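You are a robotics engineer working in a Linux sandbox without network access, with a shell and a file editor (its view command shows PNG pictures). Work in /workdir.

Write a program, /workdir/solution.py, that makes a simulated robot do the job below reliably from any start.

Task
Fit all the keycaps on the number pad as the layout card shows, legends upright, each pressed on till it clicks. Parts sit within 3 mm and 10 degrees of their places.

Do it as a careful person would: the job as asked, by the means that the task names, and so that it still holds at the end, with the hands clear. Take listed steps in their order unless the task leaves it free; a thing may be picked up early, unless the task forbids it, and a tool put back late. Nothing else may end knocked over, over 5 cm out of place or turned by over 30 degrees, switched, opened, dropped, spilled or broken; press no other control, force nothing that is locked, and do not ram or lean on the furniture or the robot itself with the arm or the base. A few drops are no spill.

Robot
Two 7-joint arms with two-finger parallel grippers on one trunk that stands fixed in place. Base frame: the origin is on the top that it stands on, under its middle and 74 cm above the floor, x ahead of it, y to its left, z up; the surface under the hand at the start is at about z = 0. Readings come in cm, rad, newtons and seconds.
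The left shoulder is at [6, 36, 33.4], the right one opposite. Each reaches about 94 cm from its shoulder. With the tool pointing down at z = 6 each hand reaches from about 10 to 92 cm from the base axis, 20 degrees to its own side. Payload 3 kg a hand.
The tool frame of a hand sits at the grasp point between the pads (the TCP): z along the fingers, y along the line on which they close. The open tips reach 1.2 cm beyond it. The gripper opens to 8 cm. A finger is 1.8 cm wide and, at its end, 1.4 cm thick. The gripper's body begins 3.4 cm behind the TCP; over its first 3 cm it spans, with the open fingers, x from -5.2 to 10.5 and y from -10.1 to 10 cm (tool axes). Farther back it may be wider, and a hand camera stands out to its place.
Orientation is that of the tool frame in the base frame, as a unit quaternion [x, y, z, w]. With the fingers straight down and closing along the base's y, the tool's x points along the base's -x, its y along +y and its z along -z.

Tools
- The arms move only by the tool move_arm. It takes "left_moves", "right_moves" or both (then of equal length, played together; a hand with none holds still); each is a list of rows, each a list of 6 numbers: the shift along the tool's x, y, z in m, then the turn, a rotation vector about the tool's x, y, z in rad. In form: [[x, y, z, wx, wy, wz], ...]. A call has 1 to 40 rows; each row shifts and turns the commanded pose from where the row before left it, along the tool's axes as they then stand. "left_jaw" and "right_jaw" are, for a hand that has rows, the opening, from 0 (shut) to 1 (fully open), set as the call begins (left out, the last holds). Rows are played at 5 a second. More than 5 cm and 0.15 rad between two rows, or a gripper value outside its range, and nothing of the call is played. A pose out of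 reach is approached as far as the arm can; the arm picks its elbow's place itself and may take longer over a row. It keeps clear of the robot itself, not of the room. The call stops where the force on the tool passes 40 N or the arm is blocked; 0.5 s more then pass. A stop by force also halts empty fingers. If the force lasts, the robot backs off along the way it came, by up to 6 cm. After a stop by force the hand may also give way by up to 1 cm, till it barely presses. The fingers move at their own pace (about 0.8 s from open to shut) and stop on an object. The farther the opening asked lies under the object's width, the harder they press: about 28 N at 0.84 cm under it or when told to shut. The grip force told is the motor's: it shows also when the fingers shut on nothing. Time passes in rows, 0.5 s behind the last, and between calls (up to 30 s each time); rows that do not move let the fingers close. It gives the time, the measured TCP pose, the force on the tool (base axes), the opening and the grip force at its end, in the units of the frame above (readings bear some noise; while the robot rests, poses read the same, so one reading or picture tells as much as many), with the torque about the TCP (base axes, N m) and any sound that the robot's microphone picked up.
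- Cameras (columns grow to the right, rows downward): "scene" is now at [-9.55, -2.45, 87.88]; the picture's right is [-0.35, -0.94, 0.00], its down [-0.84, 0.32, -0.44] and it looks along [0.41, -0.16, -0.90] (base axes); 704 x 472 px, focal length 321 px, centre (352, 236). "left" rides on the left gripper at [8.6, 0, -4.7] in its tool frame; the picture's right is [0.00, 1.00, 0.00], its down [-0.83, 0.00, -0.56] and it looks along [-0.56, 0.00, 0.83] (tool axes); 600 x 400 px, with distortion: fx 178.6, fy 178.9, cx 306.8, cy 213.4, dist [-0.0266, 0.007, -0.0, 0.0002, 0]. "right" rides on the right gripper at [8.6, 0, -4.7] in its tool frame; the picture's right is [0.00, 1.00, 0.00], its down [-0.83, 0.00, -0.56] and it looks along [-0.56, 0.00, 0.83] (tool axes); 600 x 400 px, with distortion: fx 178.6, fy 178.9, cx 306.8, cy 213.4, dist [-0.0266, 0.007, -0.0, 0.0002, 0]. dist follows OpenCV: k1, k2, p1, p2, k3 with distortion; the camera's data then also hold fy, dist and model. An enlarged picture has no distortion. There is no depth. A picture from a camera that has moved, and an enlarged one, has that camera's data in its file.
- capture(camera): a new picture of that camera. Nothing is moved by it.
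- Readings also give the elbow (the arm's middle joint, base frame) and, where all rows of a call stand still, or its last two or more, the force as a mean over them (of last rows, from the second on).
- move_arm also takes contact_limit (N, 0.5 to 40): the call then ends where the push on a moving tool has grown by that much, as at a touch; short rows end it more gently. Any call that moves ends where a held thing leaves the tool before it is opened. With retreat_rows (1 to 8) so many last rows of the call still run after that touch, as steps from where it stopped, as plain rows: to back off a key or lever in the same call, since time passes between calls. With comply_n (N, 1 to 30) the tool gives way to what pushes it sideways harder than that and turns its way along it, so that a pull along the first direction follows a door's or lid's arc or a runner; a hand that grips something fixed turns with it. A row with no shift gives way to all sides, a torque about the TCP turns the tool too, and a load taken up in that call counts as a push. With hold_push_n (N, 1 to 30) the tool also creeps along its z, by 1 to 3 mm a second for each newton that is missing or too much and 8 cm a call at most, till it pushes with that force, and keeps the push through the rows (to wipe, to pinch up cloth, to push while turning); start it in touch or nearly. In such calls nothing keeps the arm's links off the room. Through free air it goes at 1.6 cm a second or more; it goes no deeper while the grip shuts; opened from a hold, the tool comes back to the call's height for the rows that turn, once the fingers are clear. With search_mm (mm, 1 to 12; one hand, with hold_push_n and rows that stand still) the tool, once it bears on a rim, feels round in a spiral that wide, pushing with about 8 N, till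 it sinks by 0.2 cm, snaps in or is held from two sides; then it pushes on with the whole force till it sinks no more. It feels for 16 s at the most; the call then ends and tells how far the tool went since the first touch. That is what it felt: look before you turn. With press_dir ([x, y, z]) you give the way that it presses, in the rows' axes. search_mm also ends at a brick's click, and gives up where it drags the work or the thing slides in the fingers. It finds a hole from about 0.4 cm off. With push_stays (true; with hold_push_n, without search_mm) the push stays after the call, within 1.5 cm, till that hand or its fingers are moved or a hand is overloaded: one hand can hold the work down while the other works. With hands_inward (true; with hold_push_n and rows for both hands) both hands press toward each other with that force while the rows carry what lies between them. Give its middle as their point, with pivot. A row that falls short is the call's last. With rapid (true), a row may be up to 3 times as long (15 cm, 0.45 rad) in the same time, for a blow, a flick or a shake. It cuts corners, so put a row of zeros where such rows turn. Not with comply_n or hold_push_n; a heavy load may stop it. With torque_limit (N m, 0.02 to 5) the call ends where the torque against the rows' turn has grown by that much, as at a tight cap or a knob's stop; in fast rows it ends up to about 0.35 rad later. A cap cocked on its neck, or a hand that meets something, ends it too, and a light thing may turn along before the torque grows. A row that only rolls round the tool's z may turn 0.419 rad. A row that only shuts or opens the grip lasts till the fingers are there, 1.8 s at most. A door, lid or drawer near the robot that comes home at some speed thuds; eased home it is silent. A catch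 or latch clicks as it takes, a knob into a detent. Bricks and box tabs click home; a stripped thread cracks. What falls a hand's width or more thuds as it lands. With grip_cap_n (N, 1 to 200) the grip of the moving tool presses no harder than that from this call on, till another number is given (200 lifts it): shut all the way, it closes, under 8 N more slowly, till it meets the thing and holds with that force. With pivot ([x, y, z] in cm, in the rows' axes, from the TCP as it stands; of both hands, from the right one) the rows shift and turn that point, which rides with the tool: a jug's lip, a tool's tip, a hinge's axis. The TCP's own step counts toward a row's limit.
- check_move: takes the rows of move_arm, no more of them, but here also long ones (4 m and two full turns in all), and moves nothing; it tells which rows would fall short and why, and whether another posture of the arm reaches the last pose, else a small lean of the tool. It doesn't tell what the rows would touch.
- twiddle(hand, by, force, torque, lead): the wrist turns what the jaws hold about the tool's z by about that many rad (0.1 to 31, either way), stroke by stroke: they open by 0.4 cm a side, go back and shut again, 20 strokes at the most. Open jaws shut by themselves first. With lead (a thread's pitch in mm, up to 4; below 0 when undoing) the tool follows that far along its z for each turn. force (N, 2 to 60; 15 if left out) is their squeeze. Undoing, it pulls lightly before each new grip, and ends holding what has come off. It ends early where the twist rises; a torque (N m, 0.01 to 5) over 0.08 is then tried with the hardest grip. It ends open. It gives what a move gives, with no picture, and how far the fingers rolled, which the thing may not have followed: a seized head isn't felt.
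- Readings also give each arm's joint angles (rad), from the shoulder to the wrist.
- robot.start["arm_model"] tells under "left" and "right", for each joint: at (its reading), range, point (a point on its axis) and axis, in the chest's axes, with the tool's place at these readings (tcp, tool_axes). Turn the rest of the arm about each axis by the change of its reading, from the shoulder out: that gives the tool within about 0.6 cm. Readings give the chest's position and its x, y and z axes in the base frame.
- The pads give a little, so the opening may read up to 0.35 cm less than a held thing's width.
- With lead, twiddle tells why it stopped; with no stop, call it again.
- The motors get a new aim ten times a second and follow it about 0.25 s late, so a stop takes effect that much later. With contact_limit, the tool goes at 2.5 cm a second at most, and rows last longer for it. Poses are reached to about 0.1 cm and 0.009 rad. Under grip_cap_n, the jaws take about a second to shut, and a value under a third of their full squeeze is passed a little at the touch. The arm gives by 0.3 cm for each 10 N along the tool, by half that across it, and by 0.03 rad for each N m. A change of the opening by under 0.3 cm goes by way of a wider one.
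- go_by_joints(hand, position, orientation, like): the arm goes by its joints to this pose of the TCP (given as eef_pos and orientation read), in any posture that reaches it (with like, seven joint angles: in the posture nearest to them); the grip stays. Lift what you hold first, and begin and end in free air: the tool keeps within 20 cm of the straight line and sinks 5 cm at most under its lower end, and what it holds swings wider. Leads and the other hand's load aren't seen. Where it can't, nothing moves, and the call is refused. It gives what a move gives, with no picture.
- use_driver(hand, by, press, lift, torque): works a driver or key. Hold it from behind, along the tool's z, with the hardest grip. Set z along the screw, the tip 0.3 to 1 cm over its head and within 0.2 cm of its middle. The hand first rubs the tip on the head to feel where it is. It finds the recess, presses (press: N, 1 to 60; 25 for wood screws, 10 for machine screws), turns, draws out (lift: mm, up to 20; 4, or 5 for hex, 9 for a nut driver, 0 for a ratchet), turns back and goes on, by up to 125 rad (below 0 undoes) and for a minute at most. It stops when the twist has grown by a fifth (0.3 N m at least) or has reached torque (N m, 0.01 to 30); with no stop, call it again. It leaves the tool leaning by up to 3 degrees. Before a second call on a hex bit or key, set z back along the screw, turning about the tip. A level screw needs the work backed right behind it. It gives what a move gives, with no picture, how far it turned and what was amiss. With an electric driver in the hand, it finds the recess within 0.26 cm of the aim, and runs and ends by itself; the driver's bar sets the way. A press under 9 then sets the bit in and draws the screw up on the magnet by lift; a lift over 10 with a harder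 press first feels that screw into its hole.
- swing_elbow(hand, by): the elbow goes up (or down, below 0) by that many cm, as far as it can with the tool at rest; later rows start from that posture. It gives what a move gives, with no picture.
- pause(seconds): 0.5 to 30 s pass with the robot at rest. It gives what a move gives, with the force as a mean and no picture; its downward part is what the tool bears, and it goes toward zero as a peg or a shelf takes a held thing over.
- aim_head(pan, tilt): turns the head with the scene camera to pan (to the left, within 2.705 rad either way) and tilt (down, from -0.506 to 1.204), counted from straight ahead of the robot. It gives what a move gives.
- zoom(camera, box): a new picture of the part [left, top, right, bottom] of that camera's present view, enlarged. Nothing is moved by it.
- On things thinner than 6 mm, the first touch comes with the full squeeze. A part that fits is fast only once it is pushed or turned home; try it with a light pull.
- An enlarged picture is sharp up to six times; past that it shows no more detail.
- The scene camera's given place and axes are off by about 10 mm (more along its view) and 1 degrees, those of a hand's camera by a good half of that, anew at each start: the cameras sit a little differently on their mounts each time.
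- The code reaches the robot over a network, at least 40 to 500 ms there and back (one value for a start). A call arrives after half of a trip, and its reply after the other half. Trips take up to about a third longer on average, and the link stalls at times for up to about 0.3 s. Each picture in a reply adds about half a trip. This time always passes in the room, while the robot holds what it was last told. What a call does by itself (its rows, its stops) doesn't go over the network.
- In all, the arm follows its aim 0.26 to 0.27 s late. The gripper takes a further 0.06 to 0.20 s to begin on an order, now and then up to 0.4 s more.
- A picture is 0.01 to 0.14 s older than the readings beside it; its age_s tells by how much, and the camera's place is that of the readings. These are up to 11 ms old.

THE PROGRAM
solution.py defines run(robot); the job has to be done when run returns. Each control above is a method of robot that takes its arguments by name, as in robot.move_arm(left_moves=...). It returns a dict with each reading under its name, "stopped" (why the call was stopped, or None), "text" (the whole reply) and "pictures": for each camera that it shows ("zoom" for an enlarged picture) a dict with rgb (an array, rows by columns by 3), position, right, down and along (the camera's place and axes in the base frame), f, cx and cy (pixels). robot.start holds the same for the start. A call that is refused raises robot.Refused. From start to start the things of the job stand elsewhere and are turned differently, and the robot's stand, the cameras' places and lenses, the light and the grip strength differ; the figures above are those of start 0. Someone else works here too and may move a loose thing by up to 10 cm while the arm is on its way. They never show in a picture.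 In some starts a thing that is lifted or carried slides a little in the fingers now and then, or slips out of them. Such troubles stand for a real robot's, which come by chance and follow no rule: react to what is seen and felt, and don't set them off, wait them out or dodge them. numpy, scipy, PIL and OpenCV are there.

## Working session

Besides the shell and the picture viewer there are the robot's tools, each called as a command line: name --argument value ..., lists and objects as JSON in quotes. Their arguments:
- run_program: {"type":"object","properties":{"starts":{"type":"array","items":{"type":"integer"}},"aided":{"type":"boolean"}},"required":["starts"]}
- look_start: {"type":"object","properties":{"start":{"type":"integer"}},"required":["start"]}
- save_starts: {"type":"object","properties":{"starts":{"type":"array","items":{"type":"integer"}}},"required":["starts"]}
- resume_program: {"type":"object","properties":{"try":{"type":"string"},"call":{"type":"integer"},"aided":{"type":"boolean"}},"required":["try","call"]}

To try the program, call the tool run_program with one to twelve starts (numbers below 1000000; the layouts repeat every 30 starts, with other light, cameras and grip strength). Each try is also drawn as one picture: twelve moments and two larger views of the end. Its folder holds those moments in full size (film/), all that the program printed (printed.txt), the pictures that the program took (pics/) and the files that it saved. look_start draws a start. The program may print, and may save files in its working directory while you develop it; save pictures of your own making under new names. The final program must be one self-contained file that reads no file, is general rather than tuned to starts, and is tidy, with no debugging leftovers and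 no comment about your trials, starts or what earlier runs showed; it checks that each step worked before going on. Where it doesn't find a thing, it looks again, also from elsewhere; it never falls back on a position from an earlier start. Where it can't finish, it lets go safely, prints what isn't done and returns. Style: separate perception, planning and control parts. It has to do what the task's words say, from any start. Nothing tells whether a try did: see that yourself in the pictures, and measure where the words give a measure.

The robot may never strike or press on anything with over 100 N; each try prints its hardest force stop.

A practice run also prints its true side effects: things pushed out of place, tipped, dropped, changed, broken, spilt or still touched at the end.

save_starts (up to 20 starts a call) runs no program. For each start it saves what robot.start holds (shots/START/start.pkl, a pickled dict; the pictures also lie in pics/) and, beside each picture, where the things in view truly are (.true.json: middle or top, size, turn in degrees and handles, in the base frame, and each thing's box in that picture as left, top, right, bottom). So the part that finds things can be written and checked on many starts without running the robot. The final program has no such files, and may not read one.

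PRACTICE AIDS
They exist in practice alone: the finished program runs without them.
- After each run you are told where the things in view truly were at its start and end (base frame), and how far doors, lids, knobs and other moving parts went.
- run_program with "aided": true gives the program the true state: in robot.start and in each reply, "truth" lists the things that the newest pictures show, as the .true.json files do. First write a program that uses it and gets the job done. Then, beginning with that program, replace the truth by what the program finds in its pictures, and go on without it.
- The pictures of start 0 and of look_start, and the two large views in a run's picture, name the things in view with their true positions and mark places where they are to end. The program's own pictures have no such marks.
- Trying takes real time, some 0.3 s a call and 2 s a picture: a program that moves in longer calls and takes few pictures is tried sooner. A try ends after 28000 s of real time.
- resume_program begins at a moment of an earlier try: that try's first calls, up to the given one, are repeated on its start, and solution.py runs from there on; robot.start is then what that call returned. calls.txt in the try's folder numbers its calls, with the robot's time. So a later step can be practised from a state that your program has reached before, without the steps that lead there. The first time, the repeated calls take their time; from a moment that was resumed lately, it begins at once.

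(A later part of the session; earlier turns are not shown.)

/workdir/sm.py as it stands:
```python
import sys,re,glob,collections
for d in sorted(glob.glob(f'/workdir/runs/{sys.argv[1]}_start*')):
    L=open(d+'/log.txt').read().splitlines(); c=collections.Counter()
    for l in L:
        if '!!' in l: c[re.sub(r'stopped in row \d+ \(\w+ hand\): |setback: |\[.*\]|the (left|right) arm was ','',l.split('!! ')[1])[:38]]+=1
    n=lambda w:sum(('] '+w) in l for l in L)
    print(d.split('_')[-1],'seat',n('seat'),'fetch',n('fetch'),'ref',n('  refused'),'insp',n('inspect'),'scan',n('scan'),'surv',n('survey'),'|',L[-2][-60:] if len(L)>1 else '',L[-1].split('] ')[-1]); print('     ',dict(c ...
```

```bash
cd /workdir; sed -n 381,760p src/p3.py; cat src/devtail.py
```

```text
        for bearing in range(0, 360, 90):
            eyes = [spin(bearing + aside).apply([7.5, 0, 15]) for aside in (0, 30, -30)]
            if self.go_to_any(arm, looking_poses(self.bench, arm.side, point, eyes, arm.pose)[:4]):
                views.append(arm.look(point, reach + 2))
                if self.spot_upright(views[-1]):
                    return
        while len(views) > 1 and self.missing:
            stray = self.recognise(views, point, reach)
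            if stray is None:
                return
            self.measured[stray.key] = stray

    def spot_upright(self, view):
        """Note the missing caps that stand upright beside the pad in a view; gives whether there were any."""
        upright = [self.on_floor(cap) for cap in find_caps([view], self.legends, self.missing).values()
                   if self.bench.height(cap.points).max() < 1.5]
        self.measured.update({cap.key: cap for cap in upright})
        return bool(upright)

    def recognise(self, views, point, reach):
        """The missing cap that fits the views best, if any does; of like caps, that with the nearest stem."""
        bench, kinds, finds = self.bench, {}, []
        marks = [(view, uncovered(view, self.pad, self.seated, self.legends)) for view in views]

        def free(points):
            return bench.free(points) & ~np.any([hides(view, seen, points) for view, seen in marks], 0)

        for key in self.missing:
            kinds.setdefault((self.legends[key].colour, *cap_size(key)), []).append(key)
        for (colour, *_), keys in kinds.items():
            cap, misfit = find_stray(views, keys[0], colour, bench.places_round(point, reach), free)
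            if misfit < STRAY_MISFIT:
                key = min(keys, key=lambda key: np.linalg.norm(self.pad.cap(key).middle - cap.middle))
                finds.append((misfit, replace(cap, key=key)))
        return min(finds, key=lambda find: find[0])[1] if finds else None

    def on_floor(self, cap):
        """An upright cap fitted anew, at the level of what it stands on."""
        return fit_cap(replace(cap, position=np.r_[cap.position[:2], self.bench.floor(cap.position)]))[0]

    def sight(self, arm, cap):
        """The exact pose of an upright cap, from close above it."""
        key = cap.key
        found = find_caps([arm.look(cap.middle, 3.5 + cap_size(key).sum() / 2)], self.legends, [key]).get(key)
        if found is None:
            self.forget(key)
            self.areas.insert(0, (key, cap.position))
            raise Setback('the cap is not where it was seen')
        found = self.on_floor(found)
        if key in self.glimpsed:
            self.scene_map.learn(self.glimpsed.pop(key).position, found.position)
        self.measured[key] = found
        if np.linalg.norm(found.position - cap.position) > 2 or abs(wrap(found.yaw - cap.yaw)) > 10:
            raise Setback('the cap has been moved')
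        return found

    # ---- handling a cap --------------------------------------------------------------

    def descend(self, arm, cap, grip, way):
        """Go to the cap and lower the open fingers round it; gives the cap as last seen."""
        self.attempts[cap.key] += 1
        arm.travel(way, opening=grip.opening)
        if grip.sights(arm.side, cap):
            cap = self.sight(arm, cap)
        take = grip.pose(arm.side, cap)
        if self.bench.shortfall(take, [grip.opening], cap.key, grip.slant) > 0.15:
            raise Setback('there is no room for the fingers')
        point = parts_at(take, grip.part)
        start = raised(take, cap.points[:, 2].max() + 0.7 - point[2], grip.slant)
        arm.travel([start], 1.0)
        arm.settle(grip.part, parts_at(start, grip.part), 0.12, 0.3, 3)
        self.forget(cap.key)
        self.note(cap.key, parts_at(take, grip.part * [1, 0.5, 1]))
        self.pressed.discard(cap.key)
        if arm.lower(arm.at(grip.part)[2] - point[2], 5, 0.2, grip.slant) and arm.at(grip.part)[2] > point[2] + 0.15:
            arm.move([start], 1.0)
            raise Setback('a finger met something')
        arm.settle(grip.part, point, 0.15, 0.05, 4)
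        return cap

    def pick(self, arm, cap, grip, way):
        """Go to the cap, grip it and lift it."""
        cap = self.descend(arm, cap, grip, way)
        arm.set_fingers(0)
        clear = raised(arm.pose, 1.2, grip.slant)
        if not grip.holds(arm.opening):
            arm.set_fingers(arm.opening + FINGER_PLAY)
            arm.move([clear], 1.0)
            raise Setback('the fingers did not close on the cap as planned')
        arm.held = in_hand(cap, arm.position, arm.turn)
        arm.travel([clear, carrying_pose(clear, arm.held)], 1.0)
        if arm.opening < EMPTY:
            raise Setback('the cap did not come along')

    def push(self, arm, cap, grip, way):
        """Go to the cap, and push it with one closing finger."""
        self.descend(arm, cap, grip, way)
        arm.set_fingers(grip.width + 0.3)
        arm.move([raised(arm.pose, 1.5, grip.slant)], 0.4)

    def release(self, arm):
        """Open the fingers a little, and draw them up clear of the cap."""
        arm.set_fingers(arm.opening + FINGER_PLAY)
        self.note(arm.held.key, arm.cap.middle)
        arm.held = None
        arm.move([raised(arm.pose, 0.7)], 0.2)
        arm.travel([hover_pose(arm.pose)], 1.5)

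    def put_down(self, arm, skip=0):
        """Set the held cap on a free spot, passing over so many of the best."""
        for pose in laying_poses(self.bench, arm.side, arm.held, arm.opening, arm.pose)[skip:skip + 12]:
            way = self.find_route(arm, carrying_pose(pose, arm.held), [pose])
            if way:
                arm.travel(way, 3.0)
                arm.travel([raised(pose, 1.0)], 1.0)
                arm.lower(arm.position[2] - pose[2] + 0.05, 3)
                self.release(arm)
                return
        raise Setback('there is no place to put the cap down')

    def over_stem(self, arm, grip, level):
        """The hand's pose that holds the cap over its stem, with its base at a level."""
        cap = self.pad.cap(arm.held.key, level)
        return for_arm(arm.side, pose_at(cap.position, cap.yaw + grip.twist, grip.pitch, arm.held.position))

    def hover(self, arm, grip):
        """Bring the held cap over its stem, and make sure of the hold, the pad and the stem."""
        key = arm.held.key
        for _ in range(4):
            if not self.go_to_any(arm, [stem_outlook(self.over_stem(arm, grip, RESTING_LEVEL), key)], step=3):
                raise Setback('there is no way to the pad')
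            if arm.opening < grip.width - 0.12:
                raise Setback('the cap has slid in the fingers')
            stem = self.pad.place(KEY_XY[key], STEM_LEVEL)
            pad, seen = track_pad(arm.look(stem, 5), self.pad, self.seated, self.legends, arm.in_the_way())
            if pad is None:
                self.look_over_pad(arm)
                continue
            self.pad = pad
            if key not in seen and self.missing:
                self.spots.append((None, stem))
                raise Setback('the stem is covered')
            if np.linalg.norm(pad.place(KEY_XY[key], STEM_LEVEL) - stem) < 0.4:
                return
        raise Setback('the pad does not lie still')

    def lay_on_stem(self, arm, grip):
        base, above = arm.held.position, self.pad.cap(arm.held.key, SEATED_TOP + 0.25).position
        # The fingertips may push the seated neighbours down, but not to the end of their travel.
        level = max(RESTING_LEVEL - 0.02, PRESSED_TOP + 0.06 + arm.at(base)[2] - arm.at(grip.part)[2])
        arm.move([self.over_stem(arm, grip, above[2])], 0.7)
        for tries_left in (2, 1, 0):
            arm.settle(base, above, 0.05, 0.2, 6)
            if arm.lower(arm.at(base)[2] - level, 4) and arm.at(base)[2] > level + 0.2:
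                self.spots.append((None, above))
                raise Setback('something lies in the way on the pad')
            if arm.settle(base, np.r_[above[:2], level], 0.07, 0.1, 3) or not tries_left:
                break
            above[2] = level + 0.5
            arm.move([raised(arm.pose, 0.5)], 0.3)
        self.release(arm)

    def press(self, arm, key):
        """From above a cap that lies on its stem, press it home with the shut fingers."""
        cap = self.pad.cap(key, RESTING_LEVEL)
        if not shows_cap(arm.look(cap.middle, 3.5), cap, self.legends):
            raise Setback('the cap does not lie right on its stem')
        start = cap.place([0, 0, CAP_HEIGHT + 0.4])
        arm.set_fingers(0)
        arm.move([pose_at(start, *arm.pose[3:], PRESS)], 1.0)
        arm.settle(PRESS, start, 0.12, 0.2, 3)
        arm.clicked = False
        for force in (5, 7, 9):
            arm.lower(arm.at(PRESS)[2] - PRESSED_TOP + 0.35, force, 0.06)
            level = arm.at(PRESS)[2]
            if arm.clicked or level > PRESSED_TOP + 0.27:
                break
        arm.move([raised(arm.pose, 0.8)], 0.2)
        arm.travel([drawn_back(raised(arm.pose, 1.5), 0)], 1.5)
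        if not arm.clicked and level > PRESSED_TOP + 0.06:
            raise Setback('the cap did not go home')
        self.seated.add(key)

    def let_go(self, arm):
        """Get rid of a held cap: on a free spot, or else gently on what lies below."""
        with suppress(*TROUBLES):
            arm.move([carrying_pose(arm.pose, arm.held)], 1.0, still=4)
        for skip in (0, 6, 18):
            with suppress(*TROUBLES):
                if arm.held and arm.opening > EMPTY:
                    if skip:
                        self.enter(arm)
                    self.put_down(arm, skip)
        if arm.held and arm.opening > EMPTY:
            arm.lower(arm.cap.points[:, 2].min(), 3, 0.3)
        if arm.held:
            self.areas.insert(0, (arm.held.key, arm.cap.position * [1, 1, 0]))
            arm.held = None
            arm.set_fingers(arm.opening + FINGER_PLAY)

    # ---- the steps; each gives whether the arm had a way to do it --------------------

    def seat(self, arm, cap, grip):
        take, put = grip.pose(arm.side, cap), grip.pose(arm.side, self.pad.cap(cap.key))
        above = raised(take, CLEAR_LEVEL)
        onward = next(routes(self.bench, above, stem_outlook(put, cap.key)), None)
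        way = onward and self.find_route(arm, grip.outlook(take), [take, above, *onward, raised(put, -0.5)])
        if way:
            self.pick(arm, cap, grip, way)
            self.hover(arm, grip)
            self.lay_on_stem(arm, grip)
            self.press(arm, cap.key)
        return bool(way)

    def fetch(self, arm, cap, grip):
        take = grip.pose(arm.side, cap)
        clear = raised(take, 1.2, grip.slant)
        way = self.find_route(arm, grip.outlook(take), [clear, take, clear, lifted(clear, CLEAR_LEVEL - 1)])
        if way and grip.pushes:
            self.push(arm, cap, grip, way)
        elif way:
            self.pick(arm, cap, grip, way)
            self.put_down(arm)
        if way:
            self.enter(arm)
        return bool(way)

    def finish(self, arm, cap, pose):
        if not self.go_to_any(arm, [pose], opening=2.2):
            return False
        self.pressed.add(cap.key)
        self.forget(cap.key)
        self.note(cap.key, cap.middle)
        self.press(arm, cap.key)
        return True

    # ---- the order of work -----------------------------------------------------------

    def options(self):
        """What can be done next, the most pressing first: (step, arm, cap, its argument, the hand's pose)."""
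        bench = self.bench
        caps = [cap for key, cap in bench.caps.items() if self.attempts[key] < ATTEMPTS]
        on_pad = [cap for cap in caps if bench.height(cap.points, cap.key).max() > 1.5 and not cap.sighting]
        resting = [cap for cap in on_pad if cap.key not in self.pressed
                   and np.linalg.norm(cap.middle - self.pad.cap(cap.key, RESTING_LEVEL).middle) < 0.35]

        def ranked(step, caps, ways):
            options = [(cost + 2.5 * arm.parked, step, arm, cap, way) for cap in caps for arm in self.arms
                       for cost, way in ways(bench, arm.side, cap)]
            return [option[1:] for option in cheapest_first(options)]

        yield from ranked(self.finish, resting, pressing_poses)
        for cap in on_pad:
            yield from ranked(self.fetch, [cap], fetching_grips)
        yield from ranked(self.seat, [cap for cap in caps if cap.sighting], seating_grips)
        for cap in sorted(caps, key=lambda cap: np.linalg.norm(cap.middle - CENTRE)):
            if cap.key in self.measured:
                yield from ranked(self.fetch, [cap], fetching_grips)

    def untried(self, arm, cap, pose):
        return not any(side == arm.side and (abs(pose - other) < share * np.array([1, 1, 0.3, 7, 3])).all()
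                       for side, other, share in self.tried[cap.key])

    def step(self):
        """Do the next thing; gives whether there was any."""
        wanted = self.missing and self.missing | {None}
        self.areas, self.spots = ([lead for lead in leads if lead[0] in wanted] for leads in (self.areas, self.spots))
        if self.spots:
            self.inspect(self.spots.pop(0)[1])
            return True
        if self.areas:
            self.scan(*self.areas.pop(0))
            return True
        for step, arm, cap, way in self.options():
            pose = way.pose(arm.side, cap) if isinstance(way, Grip) else way
            if self.untried(arm, cap, pose):
                if arm.parked:
                    self.enter(arm)
                    return True
                self.tried[cap.key].append((arm.side, pose, 1.0))
                if step(arm, cap, way):
                    return True
                self.tried[cap.key][-1] = arm.side, pose, 0.15
        for key in list(self.glimpsed)[:1]:
            self.note(key, self.bench.caps[key].middle)
            self.forget(key)
        return bool(self.spots)

    def recover(self):
        """After a setback: empty the working hand, and bring its arm into a fresh posture."""
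        for arm in self.arms:
            if not arm.parked:
                with suppress(*TROUBLES):
                    if arm.held:
                        self.let_go(arm)
                    arm.rise(8, 1.0)
                    self.enter(arm)

    def take_stock(self):
        """Find everything anew."""
        self.survey(0)
        self.look_over_pad(self.arm_over(self.pad.place([0, 0], STEM_LEVEL), 16))
        self.spots.append((None, self.pad.place([0, 0], STEM_LEVEL)))

    def work(self):
        """Go on step by step, as long as there is anything to do."""
        setbacks = 0
        for _ in range(400):
            done = len(self.seated)
            try:
                if setbacks >= PATIENCE:
                    setbacks = 0
                    self.take_stock()
                if not self.step():
                    return
            except TROUBLES:
                setbacks += 1
                self.recover()
            if len(self.seated) > done:
                setbacks = 0

    def prepare(self):
        for arm in self.arms:
            arm.rise(38)
        for arm in sorted(self.arms, key=lambda arm: -arm.position[1] * OUTWARD[arm.side]):
            arm.swing(STATIONS[1:])
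            arm.parked = True
        self.read_card()
        for pan in (0, 0.2, -0.2):
            with suppress(*TROUBLES):
                seen = self.survey(pan).place([0, 0], 0)
                for arm in self.arms:
                    self.calibrate(arm)
                if np.linalg.norm(seen - self.pad.place([0, 0], 0)) < 4:
                    self.scene_map.learn(seen, self.pad.place([0, 0], 0))
                    return
        raise Setback('the hand cameras could not be set against the pad')

    def do(self):
        self.prepare()
        self.work()
        for _ in range(3):
            if len(self.seated) < len(KEYS):
                with suppress(*TROUBLES):
                    self.take_stock()
                self.tried, self.attempts = {key: [] for key in KEYS}, dict.fromkeys(KEYS, 0)
                self.work()
        self.seated &= set(self.look_over_pad(self.arm_over(self.pad.place([0, 0], STEM_LEVEL), 16)))

    def clear_away(self):
        for arm in self.arms:
            with suppress(*TROUBLES):
                if arm.held:
                    self.let_go(arm)
                arm.rise(38)


def run(robot):
    job = Job(robot)
    try:
        job.do()
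    except (*TROUBLES, robot.Refused) as trouble:
        print(f'Stopped: {trouble}.')
    job.clear_away()
    left = [f'row {GRID[key][1] + 1}, column {GRID[key][0] + 1}' for key in KEYS if key not in job.seated]
    print('Not done: the caps in ' + '; '.join(left) if left else 'All the caps are fitted.')

# ---- development harness
import time as _time, pickle as _pickle, traceback as _tb, builtins as _b
NAMES=['num lock','slash','star','seven','eight','nine','four','five','six','one','two','three','minus','plus','enter','zero','dot']
_LOG=open('log.txt','w'); _TR={}; _ST={'n':0,'t':0,'pic':0,'chk':0}; _EV=[]
np.set_printoptions(legacy='1.25'); _T0=_time.time()
def print(*a): _b.print(f"[{_ST['n']} p{_ST['pic']} {_ST['t']:.0f}s]",*a,file=_LOG,flush=True)
def _ev(s): _EV.append(s); print('!!',s)
class _Proxy:
    def __init__(s,r): s._r=r; s.start=r.start; s.Refused=r.Refused; s._f=open('replies.txt','w')
    def __getattr__(s,n):
        def f(**k):
            if _time.time()-_T0>2400: raise TimeoutError('dev time cap')
            if n=='go_by_joints' and _ST.get('L',{}).get(k['hand']+'_eef_pos',[0,0,40])[2]<25: _ev('low swing '+str(_ST['L'][k['hand']+'_eef_pos']))
            try: L=getattr(s._r,n)(**k)
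            except s._r.Refused as e: _ev(f'REFUSED {n} {str(e)[:150]}'); raise
            _ST['n']+=1; _ST['t']=L.get('t',_ST['t']); _ST['L']=L if 'left_eef_pos' in L else _ST.get('L',{})
            for t in L.get('truth',[]) if L.get('pictures') else []: _TR[t['name']]=t
            for p in L.get('pictures',{}).values():
                _ST['pic']+=1; q=dict(p); q['rgb']=cv2.imencode('.png',p['rgb'])[1]; q['n']=_ST['n']; q['truth']=L.get('truth')
                _pickle.dump(q,open(f"v{_ST['pic']:03d}.pkl",'wb'))
            s._f.write(f"--- {_ST['n']} {n} {({a:(b if 'moves' not in a else len(b)) for a,b in k.items()})}\n{L['text'][:900]}\n"); s._f.flush()
            if L.get('stopped') and 'as was asked' not in L['stopped']: _ev('STOP '+L['stopped'][:90])
            if 'heard' in L['text'] and 'snap' not in L['text']: _ev('HEARD '+str([l for l in L['text'].splitlines() if 'heard' in l]))
            return L
        return f
def _truth(k): return _TR.get(NAMES[k]+' keycap')
def _wrap(owner,name,after=None,before=None):
    o=getattr(owner,name) if owner else globals()[name]
    def f(*a,**k):
        if before: before(*a)
        r=o(*a,**k)
        if after: after(r,*a)
        return r
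    f.__name__=name
    if owner: setattr(owner,name,f)
    else: globals()[name]=f
def _r(x,n=2): return np.round(np.asarray(x,float),n).tolist()
def _err(c):
    t=_truth(c.key); return t and ('err',_r(c.middle-t['centre']),round(wrap(c.yaw-t['yaw']),1),'tilt',t.get('tilt'))
def _tilt(c): return round(np.degrees(np.arccos(np.clip(c.turn.apply([0,0,1])[2],-1,1))))
def _sb(s,m): Exception.__init__(s,m); _ev('setback: '+m[:100])
Setback.__init__=_sb
for _n in('seat','fetch','finish'):
    _wrap(Job,_n,lambda r,*a:r or print('  refused'),lambda j,arm,c,g,_n=_n:print(_n,arm.side,NAMES[c.key],_r(c.middle,1),round(c.yaw),'tilt',_tilt(c),(g.twist,g.pitch,round(g.width,2),round(g.level,2),_r(g.part[:2]),g.slant,'push'*int(g.pushes)) if isinstance(g,Grip) else _r(g)))
_wrap(Job,'sight',lambda c,*a:print('  sight',_r(c.position),round(c.yaw,1),_err(c)))
_wrap(Job,'pick',lambda r,j,arm,*a:print('  held',_r(arm.held.position),'opening',arm.opening))
_wrap(Job,'release',None,lambda j,arm:print('  release',_r(arm.cap.position),'tilt',_tilt(arm.cap),'off',_r(arm.cap.position-j.pad.cap(arm.held.key).position),'opening',arm.opening))
_wrap(Job,'scan',lambda r,j,k,p:print('  spots',_r([s[1] for s in j.spots],1)),lambda j,k,p:print('scan',_r(p,1),[NAMES[k] for k in j.missing]))
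_wrap(Job,'inspect',lambda r,j,p:print('  still missing',[NAMES[k] for k in j.missing]),lambda j,p:print('inspect',_r(p,1),[NAMES[k] for k in j.missing]))
_wrap(Job,'survey',lambda r,j,p:print('survey',r,len(j.glimpsed),'trays',len(j.trays),'boards',len(j.boards),'tents',_r(j.tents,1),'areas',_r([a[1] for a in j.areas],1)))
_wrap(Job,'look_over_pad',lambda r,j,a:print('  pad',j.pad,len(r)))
_wrap(Job,'enter',None,lambda j,a:print('  enter',a.side))
_wrap(None,'calibrate',lambda r,s,p:print('calibrated',len(s),_r(r[0],3),round(r[2],4),r[1]))
_wrap(None,'track_pad',lambda r,v,p,*a:print('  track',r[0] and _r([r[0].x-p.x,r[0].y-p.y,r[0].yaw-p.yaw]),len(r[1])))
def _shown(r,v,c,l):
    s,p=read_legend(v,c,l[c.key],margin=12); print('  shows',r,round(s,2),_r(p-c.position),_err(c))
_wrap(None,'shows_cap',_shown)
def _low(r,arm,by,force,*a): print('    lower',force,r,'pinch',_r(arm.at(PRESS)[2]),'F',_ST['L'].get(arm.side+'_wrist_force'),'click' if 'snap' in _ST['L']['text'] else '')
_wrap(Arm,'lower',_low)
def _stray(r,views,key,colour,places,free):
    c,m=r; print('  stray',NAMES[key],len(views),len(places),round(m,3),c and (_r(c.middle),'tilt',_tilt(c),_err(c)))
_wrap(None,'find_stray',_stray)
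def _dump(j,views,point,reach):
    _pickle.dump(dict(pic=_ST['pic'],n=len(views),point=point,reach=reach,err=[np.r_[a.camera_error] for a in j.arms if not a.parked][0],missing=j.missing,seated=j.seated,pad=(j.pad.x,j.pad.y,j.pad.yaw),trays=[(t.x,t.y,t.yaw) for t in j.trays],caps={k:(c.position,c.turn.as_quat()) for k,c in j.bench.caps.items()},truth=dict(_TR)),open(f"rec{_ST['pic']:03d}.pkl",'wb'))
_wrap(Job,'recognise',None,_dump)
_wrap(Job,'read_card',lambda r,j:_pickle.dump([(l.colour,l.pattern) for l in j.legends],open('legends.pkl','wb')))
def _guard(name):
    o=getattr(Job,name)
    def f(*a):
        try: return o(*a)
        except (ValueError,cv2.error): _ev('EXC '+name); print(_tb.format_exc()); raise
    setattr(Job,name,f)
for _n in('step','survey','calibrate','let_go','take_stock','read_card'): _guard(_n)
_run=run
def run(robot):
    t0=_time.time()
    try: _run(_Proxy(robot))
    except Exception: print(_tb.format_exc()); _b.print(_tb.format_exc()[-600:])
    print('real',round(_time.time()-t0)); _b.print(len(_EV),'events;',''.join(open('log.txt').readlines()[-2:])[-300:])
```

```bash
cd /workdir; ls runs | tail -14; grep -n "STOP" runs/043*/log.txt; for s in 3058 3013; do d=$(ls -d runs/043*$s); n=$(grep -n "STOP stopped by force\|STOP.*force" $d/log.txt | head -1 | cut -d: -f1); sed -n "$((n-9)),$((n+6))p" $d/log.txt | cut -c1-220; done
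```

```text
041_start3042
042_start3025
043_start3013
043_start3014
043_start3017
043_start3020
043_start3021
043_start3024
043_start3055
043_start3056
043_start3058
043_start3060
043_start3085
043_start3088
runs/043_start3013/log.txt:263:[800 p106 1495s] !! STOP stopped in row 1 (right hand): the force on the tool passed its limit at 40 N (the reading
runs/043_start3014/log.txt:55:[226 p45 401s] !! STOP stopped in row 13 (right hand): the held thing left the tool; the commanded pose is now th
runs/043_start3014/log.txt:134:[468 p89 830s] !! STOP stopped in row 5 (right hand): the held thing left the tool; the commanded pose is now the
runs/043_start3024/log.txt:71:[270 p51 381s] !! STOP stopped in row 22 (right hand): the held thing left the tool; the commanded pose is now th
runs/043_start3055/log.txt:239:[701 p101 1259s] !! STOP stopped in row 9 (left hand): the held thing left the tool; the commanded pose is now the 
runs/043_start3056/log.txt:73:[281 p51 444s] !! STOP stopped in row 12 (right hand): the held thing left the tool; the commanded pose is now th
runs/043_start3056/log.txt:240:[729 p109 1208s] !! STOP stopped in row 5 (right hand): the held thing left the tool; the commanded pose is now the
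runs/043_start3058/log.txt:58:[234 p46 404s] !! STOP stopped in row 1 (right hand): the force on the tool passed its limit at 40 N (the reading
runs/043_start3060/log.txt:162:[498 p79 858s] !! STOP stopped in row 4 (left hand): the held thing left the tool; the commanded pose is now the 
[207 p44 350s]   shows True 0.97 [0.04, -0.05, 0.0] ('err', [0.07, -0.02, -0.03], -1.1, 'tilt', 0)
[211 p44 360s]     lower 5 True pinch 3.05 F [0.0, 0.4, 1.6] click
[213 p44 363s] seat right eight [32.4, -28.7, 0.8] 15 tilt 0 (270, 15, 1.4, 0.12, [-0.71, 0.0], 0, '')
[216 p45 370s]   sight [32.59, -28.78, 0.0] 14.9 ('err', [-0.01, 0.02, -0.03], -0.1, 'tilt', 0)
[219 p45 376s]     lower 5 False pinch 0.82 F [-0.5, 0.0, -1.1] 
[222 p45 381s]   held [-0.92, 0.0, 1.91] opening 1.38
[225 p46 390s]   track [-0.03, 0.04, -0.77] 8
[233 p46 403s]     lower 4 False pinch 3.13 F [-0.3, 1.0, 0.7] 
[233 p46 403s]   release [16.92, 4.43, 2.44] tilt 1 off [0.04, -0.01, 0.2] opening 1.38
[234 p46 404s] !! STOP stopped in row 1 (right hand): the force on the tool passed its limit at 40 N (the reading
[237 p47 407s]   shows True 0.96 [0.04, -0.02, 0.0] ('err', [0.08, 0.03, -0.03], -1.9, 'tilt', 0)
[241 p47 417s]     lower 5 True pinch 3.1 F [-0.3, -1.2, 1.9] click
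[243 p47 420s] seat right two [29.5, -13.2, 0.8] -120 tilt 0 (90, 40, 1.4, 0.12, [-0.84, 0.0], 0, '')
[246 p48 428s]   sight [29.4, -13.15, 0.4] -120.3 ('err', [0.0, -0.05, -0.03], -0.3, 'tilt', 0)
[249 p48 434s]     lower 5 False pinch 1.16 F [-0.9, 0.6, -0.1] 
[253 p48 440s]   held [-1.29, 0.0, 1.81] opening 1.41
[779 p103 1462s] inspect [18.2, 4.9, 0.6] ['minus']
[782 p104 1465s]   still missing []
[782 p104 1465s] seat right minus [18.2, 4.9, 0.6] -179 tilt 0 (180, 15, 1.4, 0.12, [-0.71, 0.0], 0, '')
[785 p105 1469s]   sight [18.14, 4.83, 0.0] -179.7 ('err', [0.04, -0.07, -0.03], -0.7, 'tilt', 0)
[788 p105 1475s]     lower 5 False pinch 0.73 F [-0.1, -0.2, 0.7] 
[790 p105 1480s]   held [-0.88, 0.0, 1.96] opening 1.37
[793 p106 1483s]   track [0.07, -0.07, -0.1] 2
[797 p106 1492s]     lower 4 False pinch 3.14 F [-1.3, 0.1, 0.8] 
[799 p106 1494s]   release [31.22, 10.66, 2.4] tilt 0 off [-0.04, 0.05, 0.16] opening 1.37
[800 p106 1495s] !! STOP stopped in row 1 (right hand): the force on the tool passed its limit at 40 N (the reading
[803 p107 1499s]   shows True 0.97 [0.0, 0.0, 0.0] ('err', [0.05, -0.09, -0.03], -0.3, 'tilt', 0)
[807 p107 1509s]     lower 5 True pinch 3.03 F [0.8, 0.4, 1.4] click
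[813 p108 1516s]   track [0.02, -0.02, -0.4] 17
[813 p108 1516s]   pad Pad(x=27.478517954944024, y=13.476677183496447, yaw=-90.40073069881863) 17
[814 p108 1520s] All the caps are fitted.
[814 p108 1520s] real 1439
```

```bash
cd /workdir; python3 sm.py 043; cat v45.py; python3 v45.py 043 | tail -30
```

```text
start3013 seat 17 fetch 10 ref 0 insp 16 scan 1 surv 1 | [814 p108 1520s] All the caps are fitted. real 1439
      {'STOP the force on the tool passed its ': 1}
start3014 seat 19 fetch 16 ref 5 insp 22 scan 1 surv 1 | [919 p136 1716s] All the caps are fitted. real 1642
      {'STOP the held thing left the tool; the': 2, 'the held thing left the tool; the comm': 2, 'a finger met something': 1}
start3017 seat 17 fetch 7 ref 0 insp 13 scan 0 surv 1 | [761 p101 1404s] All the caps are fitted. real 1307
      {'low swing ': 1, 'REFUSED go_by_joints it found no way t': 1, 'the right arm fell short': 1}
start3020 seat 18 fetch 6 ref 0 insp 13 scan 1 surv 1 | [732 p102 1316s] All the caps are fitted. real 1298
      {'the cap is not where it was seen': 1}
start3021 seat 17 fetch 5 ref 0 insp 11 scan 0 surv 1 | [668 p97 1180s] All the caps are fitted. real 1168
      {}
start3024 seat 19 fetch 17 ref 0 insp 25 scan 2 surv 1 | [926 p134 1485s] All the caps are fitted. real 1506
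      {'the cap is not where it was seen': 1, 'STOP the held thing left the tool; the': 1, 'the held thing left the tool; the comm': 1, 'the cap has been moved': 2}
start3055 seat 20 fetch 9 ref 2 insp 17 scan 0 surv 1 | [758 p108 1362s] All the caps are fitted. real 1319
      {'STOP the held thing left the tool; the': 1, 'the held thing left the tool; the comm': 1}
start3056 seat 20 fetch 9 ref 2 insp 18 scan 1 surv 1 | [844 p124 1398s] All the caps are fitted. real 1418
      {'STOP the held thing left the tool; the': 2, 'the held thing left the tool; the comm': 2}
start3058 seat 17 fetch 3 ref 0 insp 8 scan 0 surv 1 | [631 p92 1184s] All the caps are fitted. real 1167
      {'STOP the force on the tool passed its ': 1}
start3060 seat 19 fetch 8 ref 2 insp 15 scan 0 surv 1 | [741 p103 1305s] All the caps are fitted. real 1282
      {'STOP the held thing left the tool; the': 1, 'the held thing left the tool; the comm': 1}
start3085 seat 20 fetch 8 ref 1 insp 16 scan 1 surv 1 | [757 p107 1246s] All the caps are fitted. real 1221
      {'the cap is not where it was seen': 1, 'the left arm fell short': 1}
start3088 seat 17 fetch 3 ref 0 insp 8 scan 0 surv 1 | [626 p92 1000s] All the caps are fitted. real 1028
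      {}
import re,glob,sys,numpy as np
from scipy.spatial.transform import Rotation as R
rows=[]
for run in sum([sorted(glob.glob(f'runs/{r}_*')) for r in sys.argv[1:]],[]):
    B={int(b.split()[0]):b for b in open(run+'/replies.txt').read().split('--- ')[1:]}
    seated=[]
    for l in open(run+'/log.txt'):
        m=re.search(r'\] (seat|finish|fetch) (\w+) (\w+).*tilt \d+ \((\d+), (-?\d+)',l)
        if m: kind,side,name,twist,pitch=m.groups()
        m=re.match(r'\[(\d+) .*release (\[.*?\])',l)
        if m and kind=='seat' and eval(m[2])[2]>2:
            n=int(m[1]); g=lambda b,k:np.array(eval(re.search(side+'_'+k+r': (\[.*?\]|[\d.-]+)',b)[1]))
            b0,b1,b2=B[n],B[n+1],B[n+2]
            q=R.from_quat(g(b0,'orientation')); z=(g(b0,'eef_pos')+q.apply([-.9,0,1.2]))[2]
            p=np.array(eval(m[2])); y=q.apply([0,1,0])
            nb=sum(abs(abs((s-p)@y)-1.9)<.3 and np.linalg.norm(s-p)<2.3 for s in seated); seated.append(p)
            rows.append((run[5:],n,name,int(pitch),nb,z,g(b1,'eef_pos')[2]-g(b0,'eef_pos')[2],float(g(b0,'opening')),float(g(b1,'opening')),float(g(b2,'opening')),np.linalg.norm(g(b1,'mean force')),g(b1,'mean force')[2]))
A=np.array([r[3:] for r in rows])
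for nb in (0,1,2):
    a=A[A[:,1]==nb]; print('neighbours',nb,len(a))
    for nme,v in (('corner z',a[:,2]),('dz',a[:,3]),('open1',a[:,5]-a[:,4]),('open2',a[:,6]-a[:,4]),('F',a[:,7])): print('  ',nme,np.round(np.percentile(v,[0,5,50,95,100]),2))
for r in sorted(rows,key=lambda r:-r[-2])[:12]: print(r[:5],np.round(r[5:],2))
neighbours 0 89
   corner z [3.01 3.04 3.11 3.18 3.2 ]
   dz [-0.11 -0.08  0.    0.01  0.03]
   open1 [0.74 0.77 0.79 0.85 0.92]
   open2 [0.71 0.76 0.79 0.84 0.86]
   F [0.04 0.08 0.29 0.84 3.09]
neighbours 1 83
   corner z [3.02 3.04 3.11 3.18 3.2 ]
   dz [-0.08 -0.04  0.01  0.03  0.08]
   open1 [0.75 0.77 0.8  0.83 1.14]
   open2 [0.6  0.76 0.8  0.83 0.87]
   F [0.13 0.31 0.69 1.37 5.06]
neighbours 2 32
   corner z [3.04 3.05 3.11 3.16 3.18]
   dz [-0.11 -0.06  0.02  0.04  0.04]
   open1 [0.75 0.76 0.79 0.85 0.87]
   open2 [0.76 0.77 0.8  0.84 0.86]
   F [0.68 0.88 1.29 1.92 2.74]
('043_start3058', 233, 'eight', 15, np.int64(1)) [ 3.13 -0.01  1.38  2.52  1.98  5.06  4.45]
('043_start3088', 409, 'dot', 40, np.int64(0)) [ 3.02 -0.02  1.43  2.21  2.21  3.09  3.05]
('043_start3021', 351, 'minus', 15, np.int64(1)) [3.04 0.   1.36 2.2  2.19 3.07 2.68]
('043_start3013', 799, 'minus', 15, np.int64(0)) [ 3.13 -0.07  1.37  2.19  2.08  2.81  2.51]
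('043_start3013', 424, 'six', 15, np.int64(2)) [ 3.04 -0.02  1.44  2.22  2.23  2.74  2.56]
('043_start3021', 560, 'plus', 15, np.int64(0)) [ 3.15 -0.08  3.29  4.1   4.1   2.    1.5 ]
('043_start3056', 551, 'five', 15, np.int64(2)) [ 3.06 -0.01  1.44  2.22  2.24  1.96  1.94]
('043_start3021', 592, 'nine', 15, np.int64(2)) [ 3.1  -0.01  1.41  2.19  2.19  1.88  1.7 ]
('043_start3013', 645, 'eight', 15, np.int64(2)) [3.1  0.01 1.39 2.19 2.19 1.59 1.36]
('043_start3017', 645, 'nine', 15, np.int64(2)) [3.07 0.03 1.39 2.2  2.22 1.57 1.57]
('043_start3021', 500, 'five', 15, np.int64(2)) [ 3.11 -0.02  1.4   2.26  2.26  1.54  1.51]
('043_start3021', 294, 'six', 15, np.int64(0)) [ 3.01 -0.07  1.4   2.18  2.18  1.53  1.14]
```

```bash
cd /workdir; awk '/^--- 233 /,/^--- 237 /' runs/043_start3058/replies.txt | grep -v "^left\|joint angles\|chest\|head pan\|elbow" | cut -c1-420; echo ======; awk '/^--- 799 /,/^--- 802 /' runs/043_start3013/replies.txt | grep -v "^left\|joint angles\|chest\|head pan\|elbow" | cut -c1-420
```

```text
--- 233 move_arm {'right_moves': 13, 'contact_limit': 4}
t: 402.7
right_eef_pos: [17.32, 4.52, 4.52]
right_orientation: [0.986, 0.106, 0.127, -0.013]
right_wrist_force: [-0.3, 1.0, 0.7]
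right_moment: [0.01, 0.03, -0.02]
right_opening: 1.38
right_gripper_force: 7.3
right joints allow a turn about the tool's z of: [0.175, -2.443]
--- 234 move_arm {'right_moves': 3, 'grip_cap_n': 8, 'right_jaw': 0.27249999999999996}
t: 403.8
right_eef_pos: [17.32, 4.47, 4.51]
right_orientation: [0.986, 0.106, 0.126, -0.014]
right_wrist_force: [-1.0, -0.5, 1.0]
right_mean force: [-1.05, -2.16, 4.45]
right_moment: [0.03, 0.01, -0.03]
right_opening: 2.52
right_gripper_force: 0.1
right joints allow a turn about the tool's z of: [0.175, -2.443]
stops
--- 235 move_arm {'right_moves': 4}
t: 405.5
right_eef_pos: [17.3, 4.59, 5.1]
right_orientation: [0.986, 0.106, 0.126, -0.014]
right_wrist_force: [-0.5, 0.8, -0.4]
right_moment: [0.0, 0.0, 0.03]
right_opening: 1.98
right_gripper_force: 0.0
right joints allow a turn about the tool's z of: [0.349, -2.443]
stops so far: 1, the hardest at 40 N
--- 236 move_arm {'right_moves': 3}
t: 407.0
right_eef_pos: [17.35, 4.57, 6.98]
right_orientation: [0.986, 0.107, 0.126, -0.014]
right_wrist_force: [-0.5, 0.0, -0.3]
right_moment: [0.03, 0.02, 0.0]
right_opening: 1.98
right_gripper_force: 0.0
right joints allow a turn about the tool's z of: [0.524, -2.269]
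stops so far: 1, the hardest at 40 N
--- 237 zoom {'camera': 'right', 'box': [226, 217, 380, 320]}
======
--- 799 move_arm {'right_moves': 1}
t: 1493.8
right_eef_pos: [31.21, 10.33, 4.52]
right_orientation: [-0.699, 0.702, -0.095, -0.092]
right_wrist_force: [-1.4, 1.6, 0.4]
right_moment: [0.0, 0.02, -0.01]
right_opening: 1.37
right_gripper_force: 6.7
right joints allow a turn about the tool's z of: [2.967, -3.84]
--- 800 move_arm {'right_moves': 3, 'grip_cap_n': 8, 'right_jaw': 0.27125}
t: 1495.1
right_eef_pos: [31.33, 10.3, 4.45]
right_orientation: [-0.699, 0.702, -0.095, -0.092]
right_wrist_force: [1.0, 0.2, 1.1]
right_mean force: [-0.99, 0.8, 2.51]
right_moment: [0.01, 0.04, 0.06]
right_opening: 2.19
right_gripper_force: 0.0
right joints allow a turn about the tool's z of: [2.967, -3.84]
stops so far: 1, the
--- 801 move_arm {'right_moves': 4}
t: 1497.5
right_eef_pos: [31.26, 10.28, 5.09]
right_orientation: [-0.699, 0.702, -0.092, -0.096]
right_wrist_force: [-0.3, -0.3, -0.7]
right_moment: [-0.01, 0.03, -0.01]
right_opening: 2.08
right_gripper_force: 0.0
right joints allow a turn about the tool's z of: [2.967, -3.84]
stops so far: 1, the hardest at 40 N
--- 802 move_arm {'right_moves': 3}
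```

```bash
cd /workdir; grep -h -o "the hardest at [0-9]* N" -r runs/0[2-4]*/replies.txt | sort | uniq -c; grep -l "hardest at" runs/0[2-4]*/replies.txt; grep -h "passed its limit" runs/043*/replies.txt | cut -c1-500
```

```text
   3982 the hardest at 40 N
runs/021_start5/replies.txt
runs/026_start0/replies.txt
runs/026_start17/replies.txt
runs/026_start5/replies.txt
runs/028_start9/replies.txt
runs/043_start3013/replies.txt
runs/043_start3058/replies.txt
```

```bash
cd /workdir; cat hl.sh; grep -n "seat\|fetch\|release\|setback" runs/043_start3024/log.txt | cut -c1-170 | head -120
```

```text
for d in runs/$1_start*; do echo == $d; grep -vE "refused|calibrated|track|Not done|enter (l|r)|lower|still missing \[\]" $d/log.txt | sed 's/np.float64//g' | cut -c1-170 | awk '/fetch/{last=$0; n++; next} {if(last){print last, "("n")"; last=""; n=0}; print}' | grep -E "${2:-fetch|!!|hard|held|stray|scan}"; done
6:[78 p29 100s] seat right num lock [27.5, 19.2, 0.8] -115 tilt 0 (180, 15, 1.4, 0.12, [-0.71, 0.0], 0, '')
12:[98 p31 127s]   release [31.23, 6.32, 2.41] tilt 0 off [0.02, 0.0, 0.17] opening 1.4
15:[108 p32 143s] seat right one [11.4, 13.1, 0.8] -139 tilt 0 (180, 15, 1.4, 0.12, [-0.71, 0.0], 0, '')
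21:[127 p34 167s]   release [25.54, 6.31, 2.45] tilt 0 off [0.03, 0.02, 0.21] opening 1.46
24:[136 p35 182s] seat right seven [34.9, -18.4, 0.8] -172 tilt 0 (180, 15, 1.4, 0.12, [-0.71, 0.0], 0, '')
25:[139 p36 187s] !! setback: the cap is not where it was seen
31:[148 p38 196s] seat right seven [32.1, -8.8, 1.0] -156 tilt 0 (180, 15, 1.4, 0.12, [-0.71, 0.0], 0, '')
37:[164 p40 219s]   release [29.38, 6.33, 2.48] tilt 0 off [0.06, 0.03, 0.24] opening 1.41
40:[174 p41 234s] seat right four [37.9, 1.0, 0.8] 82 tilt 0 (270, 15, 1.4, 0.12, [-0.71, 0.0], 0, '')
46:[192 p43 263s]   release [27.41, 6.37, 2.41] tilt 1 off [0.01, 0.02, 0.17] opening 1.41
49:[203 p44 280s] seat right zero [24.8, -13.4, 0.8] -86 tilt 0 (180, 15, 1.4, 0.12, [-0.71, 0.0], 0, '')
55:[219 p46 303s]   release [23.65, 5.41, 2.39] tilt 0 off [0.04, 0.04, 0.15] opening 1.38
58:[230 p47 319s] seat right star [30.4, -30.2, 0.8] -78 tilt 0 (90, 15, 1.4, 0.12, [-0.71, 0.0], 0, '')
64:[246 p49 342s]   release [31.24, 2.52, 2.47] tilt 1 off [0.04, -0.0, 0.23] opening 1.43
67:[257 p50 358s] seat right three [42.0, 28.1, 0.8] 72 tilt 0 (90, 15, 1.4, 0.12, [-0.71, 0.0], 0, '')
72:[270 p51 381s] !! setback: the right arm was stopped in row 22 (right hand): the held thing left the tool; the commanded pose i
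82:[307 p62 415s] fetch right three [27.3, 3.7, 2.7] -91 tilt 70 (195, -28, 2.09, 0.01, [0.72, 0.0], 0, '')
86:[317 p62 443s]   release [16.35, 7.0, 0.56] tilt 14 off [-9.13, 4.47, -1.68] opening 1.74
90:[325 p63 455s] seat right three [16.1, 7.2, 0.6] 1 tilt 0 (90, 15, 1.4, 0.12, [-0.71, 0.0], 0, '')
96:[339 p65 476s]   release [25.52, 2.55, 2.45] tilt 0 off [0.0, -0.02, 0.21] opening 1.41
99:[348 p66 491s] seat right two [42.8, -16.2, 0.8] -42 tilt 0 (180, 15, 1.4, 0.12, [-0.71, 0.0], 0, '')
105:[362 p68 514s]   release [25.5, 4.38, 2.38] tilt 0 off [-0.03, -0.05, 0.14] opening 1.41
109:[379 p69 551s] seat left minus [22.3, -7.9, 0.8] -14 tilt 0 (0, 15, 1.4, 0.12, [-0.71, 0.0], 0, '')
115:[393 p71 573s]   release [31.21, 0.65, 2.43] tilt 0 off [-0.01, -0.03, 0.19] opening 1.38
118:[402 p72 587s] seat left plus [11.9, -15.3, 0.8] 68 tilt 0 (90, 15, 1.4, 0.12, [-0.71, 0.0], 0, '')
124:[416 p74 613s]   release [28.39, 0.62, 2.47] tilt 0 off [0.04, -0.04, 0.23] opening 1.39
129:[428 p76 633s] fetch left eight [42.7, 2.1, 0.6] -15 tilt 0 (15, -14, 2.15, -0.1, [0.71, 0.0], 0, '')
134:[439 p77 656s]   release [15.05, -9.95, -0.0] tilt 0 off [-14.28, -14.42, -2.24] opening 1.49
138:[447 p78 668s] seat left eight [14.9, -9.8, 0.6] -32 tilt 0 (0, 15, 1.4, 0.12, [-0.71, 0.0], 0, '')
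144:[460 p80 688s]   release [29.28, 4.52, 2.46] tilt 0 off [-0.04, 0.05, 0.22] opening 1.43
149:[473 p82 706s] fetch left five [13.5, -3.1, 0.6] 90 tilt 0 (90, -14, 1.8, -0.1, [0.71, 0.0], 0, '')
154:[485 p83 728s]   release [15.0, -3.93, -0.04] tilt 0 off [-12.42, -8.41, -2.28] opening 1.53
158:[493 p84 741s] fetch left five [15.0, -4.3, 0.6] 91 tilt 0 (90, -14, 1.8, -0.1, [0.71, 0.0], 0, '')
163:[504 p85 764s]   release [15.01, -4.03, -0.0] tilt 0 off [-12.4, -8.51, -2.24] opening 1.51
167:[512 p86 777s] fetch left five [15.0, -4.0, 0.6] 91 tilt 0 (180, 28, 1.8, -0.1, [-0.72, 0.0], 0, '')
172:[524 p87 797s]   release [15.0, -7.82, -0.01] tilt 0 off [-12.41, -12.29, -2.25] opening 1.45
176:[532 p88 808s] seat left five [15.0, -7.9, 0.6] 90 tilt 0 (90, 15, 1.4, 0.12, [-0.71, 0.0], 0, '')
182:[549 p90 838s]   release [27.43, 4.42, 2.44] tilt 1 off [0.01, -0.05, 0.2] opening 1.35
187:[562 p92 858s] fetch left slash [41.5, 16.7, 0.6] 92 tilt 0 (270, -14, 1.8, -0.1, [0.71, 0.0], 0, '')
192:[576 p93 886s]   release [15.08, -11.92, 0.0] tilt 0 off [-16.14, -16.37, -2.24] opening 1.5
196:[584 p94 897s] seat left slash [15.1, -11.9, 0.6] 59 tilt 0 (270, 15, 1.4, 0.12, [-0.71, 0.0], 0, '')
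202:[599 p96 920s]   release [31.21, 4.45, 2.42] tilt 0 off [0.0, -0.06, 0.18] opening 1.43
207:[611 p98 938s] fetch left six [39.1, 22.2, 0.6] 166 tilt 0 (195, -14, 2.15, -0.1, [0.71, 0.0], 0, '')
208:[614 p99 944s] !! setback: the cap has been moved
210:[617 p99 954s] fetch left six [39.2, 22.2, 0.6] 155 tilt 0 (195, 15, 2.15, 0.25, [-0.71, 0.0], 0, '')
211:[620 p100 958s] !! setback: the cap has been moved
213:[623 p100 963s] fetch left six [39.1, 22.2, 0.6] 166 tilt 0 (15, 15, 2.15, -0.1, [-0.71, 0.0], 0, '')
218:[638 p101 992s]   release [15.14, -8.11, -0.01] tilt 0 off [-12.25, -10.73, -2.25] opening 1.48
222:[646 p102 1003s] seat left six [15.2, -8.1, 0.6] -90 tilt 0 (0, 15, 1.4, 0.12, [-0.71, 0.0], 0, '')
228:[664 p104 1025s]   release [27.44, 2.63, 2.44] tilt 0 off [0.04, 0.04, 0.2] opening 1.39
234:[686 p106 1066s] seat right nine [21.4, 20.4, 1.0] 80 tilt 0 (90, 15, 1.4, 0.12, [-0.71, 0.0], 0, '')
240:[700 p108 1091s]   release [29.28, 2.54, 2.42] tilt 0 off [-0.0, 0.01, 0.18] opening 1.34
246:[721 p110 1132s] fetch left enter [9.1, 25.1, 0.6] 88 tilt 0 (240, 55, 3.33, -0.15, [-0.67, 1.88], 1.5, 'push')
252:[738 p112 1161s] fetch left enter [8.5, 24.1, 0.6] 77 tilt 0 (240, 53, 3.33, -0.2, [-0.9, 1.88], 1.5, 'push')
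258:[752 p114 1187s] fetch left enter [7.7, 23.3, 0.6] 62 tilt 0 (255, 55, 2.64, -0.15, [-0.9, 2.23], 0.7, 'push')
264:[764 p116 1212s] fetch left enter [6.7, 22.0, 0.6] 55 tilt 0 (270, 45, 1.8, -0.2, [-0.9, 0.0], 0.7, '')
269:[781 p117 1241s]   release [15.16, -4.2, 0.02] tilt 0 off [-9.35, -4.83, -2.22] opening 1.54
273:[789 p118 1252s] fetch left enter [15.2, -4.0, 0.6] 60 tilt 0 (90, -14, 1.8, -0.1, [0.71, 0.0], 0, '')
278:[801 p119 1276s]   release [14.89, -4.16, 0.02] tilt 0 off [-9.63, -4.79, -2.22] opening 1.5
282:[809 p120 1289s] fetch left enter [14.9, -4.1, 0.6] 91 tilt 0 (90, -14, 1.8, -0.1, [0.71, 0.0], 0, '')
287:[824 p121 1313s]   release [14.94, -3.85, -0.0] tilt 0 off [-9.58, -4.49, -2.24] opening 1.45
291:[832 p122 1326s] fetch left enter [14.9, -3.8, 0.6] 90 tilt 0 (270, 40, 1.8, -0.1, [-0.75, 0.0], 0, '')
296:[843 p123 1347s]   release [14.93, -3.94, -0.01] tilt 0 off [-9.59, -4.58, -2.25] opening 1.52
300:[851 p124 1358s] seat left enter [14.9, -3.9, 0.6] 30 tilt 0 (270, 15, 1.4, 0.12, [-0.71, 0.0], 0, '')
306:[864 p126 1379s]   release [24.47, 0.72, 2.33] tilt 0 off [-0.02, 0.02, 0.09] opening 1.41
311:[876 p128 1399s] fetch left dot [13.3, 1.5, 0.6] 160 tilt 0 (180, 45, 1.8, -0.2, [-0.9, 0.0], 0, '')
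316:[887 p129 1424s]   release [14.93, -2.96, -0.01] tilt 0 off [-8.62, -5.57, -2.25] opening 1.53
320:[895 p130 1436s] seat left dot [14.7, -3.0, 0.6] 120 tilt 0 (270, 15, 1.4, 0.12, [-0.71, 0.0], 0, '')
326:[912 p132 1464s]   release [23.63, 2.57, 2.4] tilt 0 off [0.02, -0.05, 0.16] opening 1.41
```

```bash
cd /workdir; cat v40.py; cat dev.py; cat lay.py; cat v44.py; cat pv.py
```

```text
from dev import *
import lay,time
for s in (25,26,28,0,19):
    T=lay.things(s); pad=T['number pad']; tp=np.array(pad['centre'])+spin(pad['yaw']).apply([0,-.4,0]); P=Pad(tp[0],tp[1],pad['yaw'])
    b=Bench([],[],[],P,set(),{})
    print('layout',s,P); t=time.time()
    for k in KEYS:
        row=[' '.join(f"{wrap(P.yaw+g.twist):.0f}/{g.pitch}" for g in shallow_grips(b,side,k)) for side in SHOULDERS]
        if '/15' not in row[0] or '/15' not in row[1]: print(f'{NAMES[k]:8}',np.round(P.cap(k).position[:2],1),' | '.join(row))
    print(time.time()-t)
print('general')
for x in (15,14):
  bad=0;n=0
  for y in (-6,-3,0,2,5):
    for yaw in range(0,180,15):
        P=Pad(x,y,yaw); b=Bench([],[],[],P,set(),{}); n+=1
        ks=[k for k in KEYS if P.cap(k).position[0]<14 and not shallow_grips(b,'left',k) and not shallow_grips(b,'right',k)]
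        if ks: bad+=1; print(x,y,yaw,[np.round(P.cap(k).position[:2],1).tolist() for k in ks])
  print(x,bad,n)
from dat import *
exec(''.join(open(f'src/{n}.py').read() for n in('p0','p1','p1b','p1c','p2','p3')))
NAMES=['num lock','slash','star','seven','eight','nine','four','five','six','one','two','three','minus','plus','enter','zero','dot']
import json,glob,numpy as np
def things(s):
    T={}
    for f in sorted(glob.glob(f'shots/{s}/pics/*.true.json')):
        for t in json.load(open(f))['things']: T.setdefault(t['name'],t)
    return T
if __name__=='__main__':
  for s in range(30):
    T=things(s); caps={k.replace(' keycap',''):v for k,v in T.items() if 'keycap' in k}
    card=[v for k,v in T.items() if 'layout' in k]
    pad=T['number pad']; out=f"{s} n={len(caps)} pad {pad['centre'][:2]} {pad['yaw']}"
    if card:
        c=card[0]; a=np.radians(c['yaw']); ex=np.array([np.cos(a),np.sin(a)]); ey=np.array([-ex[1],ex[0]])
        d=[]
        for k,v in caps.items():
            q=np.array(v['centre'][:2])-c['centre'][:2]; u,w=q@ex,q@ey
            d.append((round(np.hypot(max(0,abs(u)-21),max(0,abs(w)-9.65)),1),round(u),k))
        out+=f" card {sorted(d)[:3]}"
    P=np.array([v['centre'][:2] for v in caps.values()])
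    D=np.linalg.norm(P[:,None]-P[None],axis=2)+np.eye(len(P))*99
    a=np.radians(pad['yaw']); ex=np.array([np.cos(a),np.sin(a)]); ey=np.array([-ex[1],ex[0]]); q=P-pad['centre'][:2]
    dp=np.hypot(np.maximum(0,abs(q@ex)-4.5),np.maximum(0,abs(q@ey)-5.85))
    out+=f" nn {D.min():.1f} pad {dp.min():.1f} mast {P[np.argmin(np.linalg.norm(P,axis=1))]} base {np.linalg.norm(np.c_[P[:,0]-6,abs(P[:,1])-36],axis=1).min():.1f}"
    print(out.replace('np.float64',''))
from v43 import *
import glob,time
n=bad=0
for run in sorted(glob.glob('runs/041_*')):
    run=run[5:]; leg=legs(run); t0=time.time()
    tiles=[View(pic(run,i)) for i in range(4,16)]
    c=find_caps(tiles,leg,set(KEYS)); print(run,'scene',len(c),re.search(r'survey .*?\) (\d+)',open(f'runs/{run}/log.txt').read())[1],round(time.time()-t0,1))
    for p,k,e,ok,last in list(sights(run))[:40]:
        q=pic(run,p); f=find_caps([View(q,e)],leg,[k]); n+=1
        if k not in f: bad+=1; print('  miss',p,NAMES[k],ok)
print(n,bad)
import sys,pickle,cv2,numpy as np
from dat import sheet
def pic(run,i):
    q=pickle.load(open(f'/workdir/runs/{run}/v{int(i):03d}.pkl','rb')); q['rgb']=cv2.imdecode(q['rgb'],1); return q
if __name__=='__main__':
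    run=sys.argv[1]; cols=int(sys.argv[2]); sc=float(sys.argv[3]); ims=[]
    for i in sys.argv[4:]:
        r,i=i.split(':') if ':' in i else (run,i)
        im=pic(r,i)['rgb'].copy(); cv2.putText(im,i,(4,24),0,.8,(255,255,0),2); ims.append(im)
    sheet(ims,cols,scale=sc)
```

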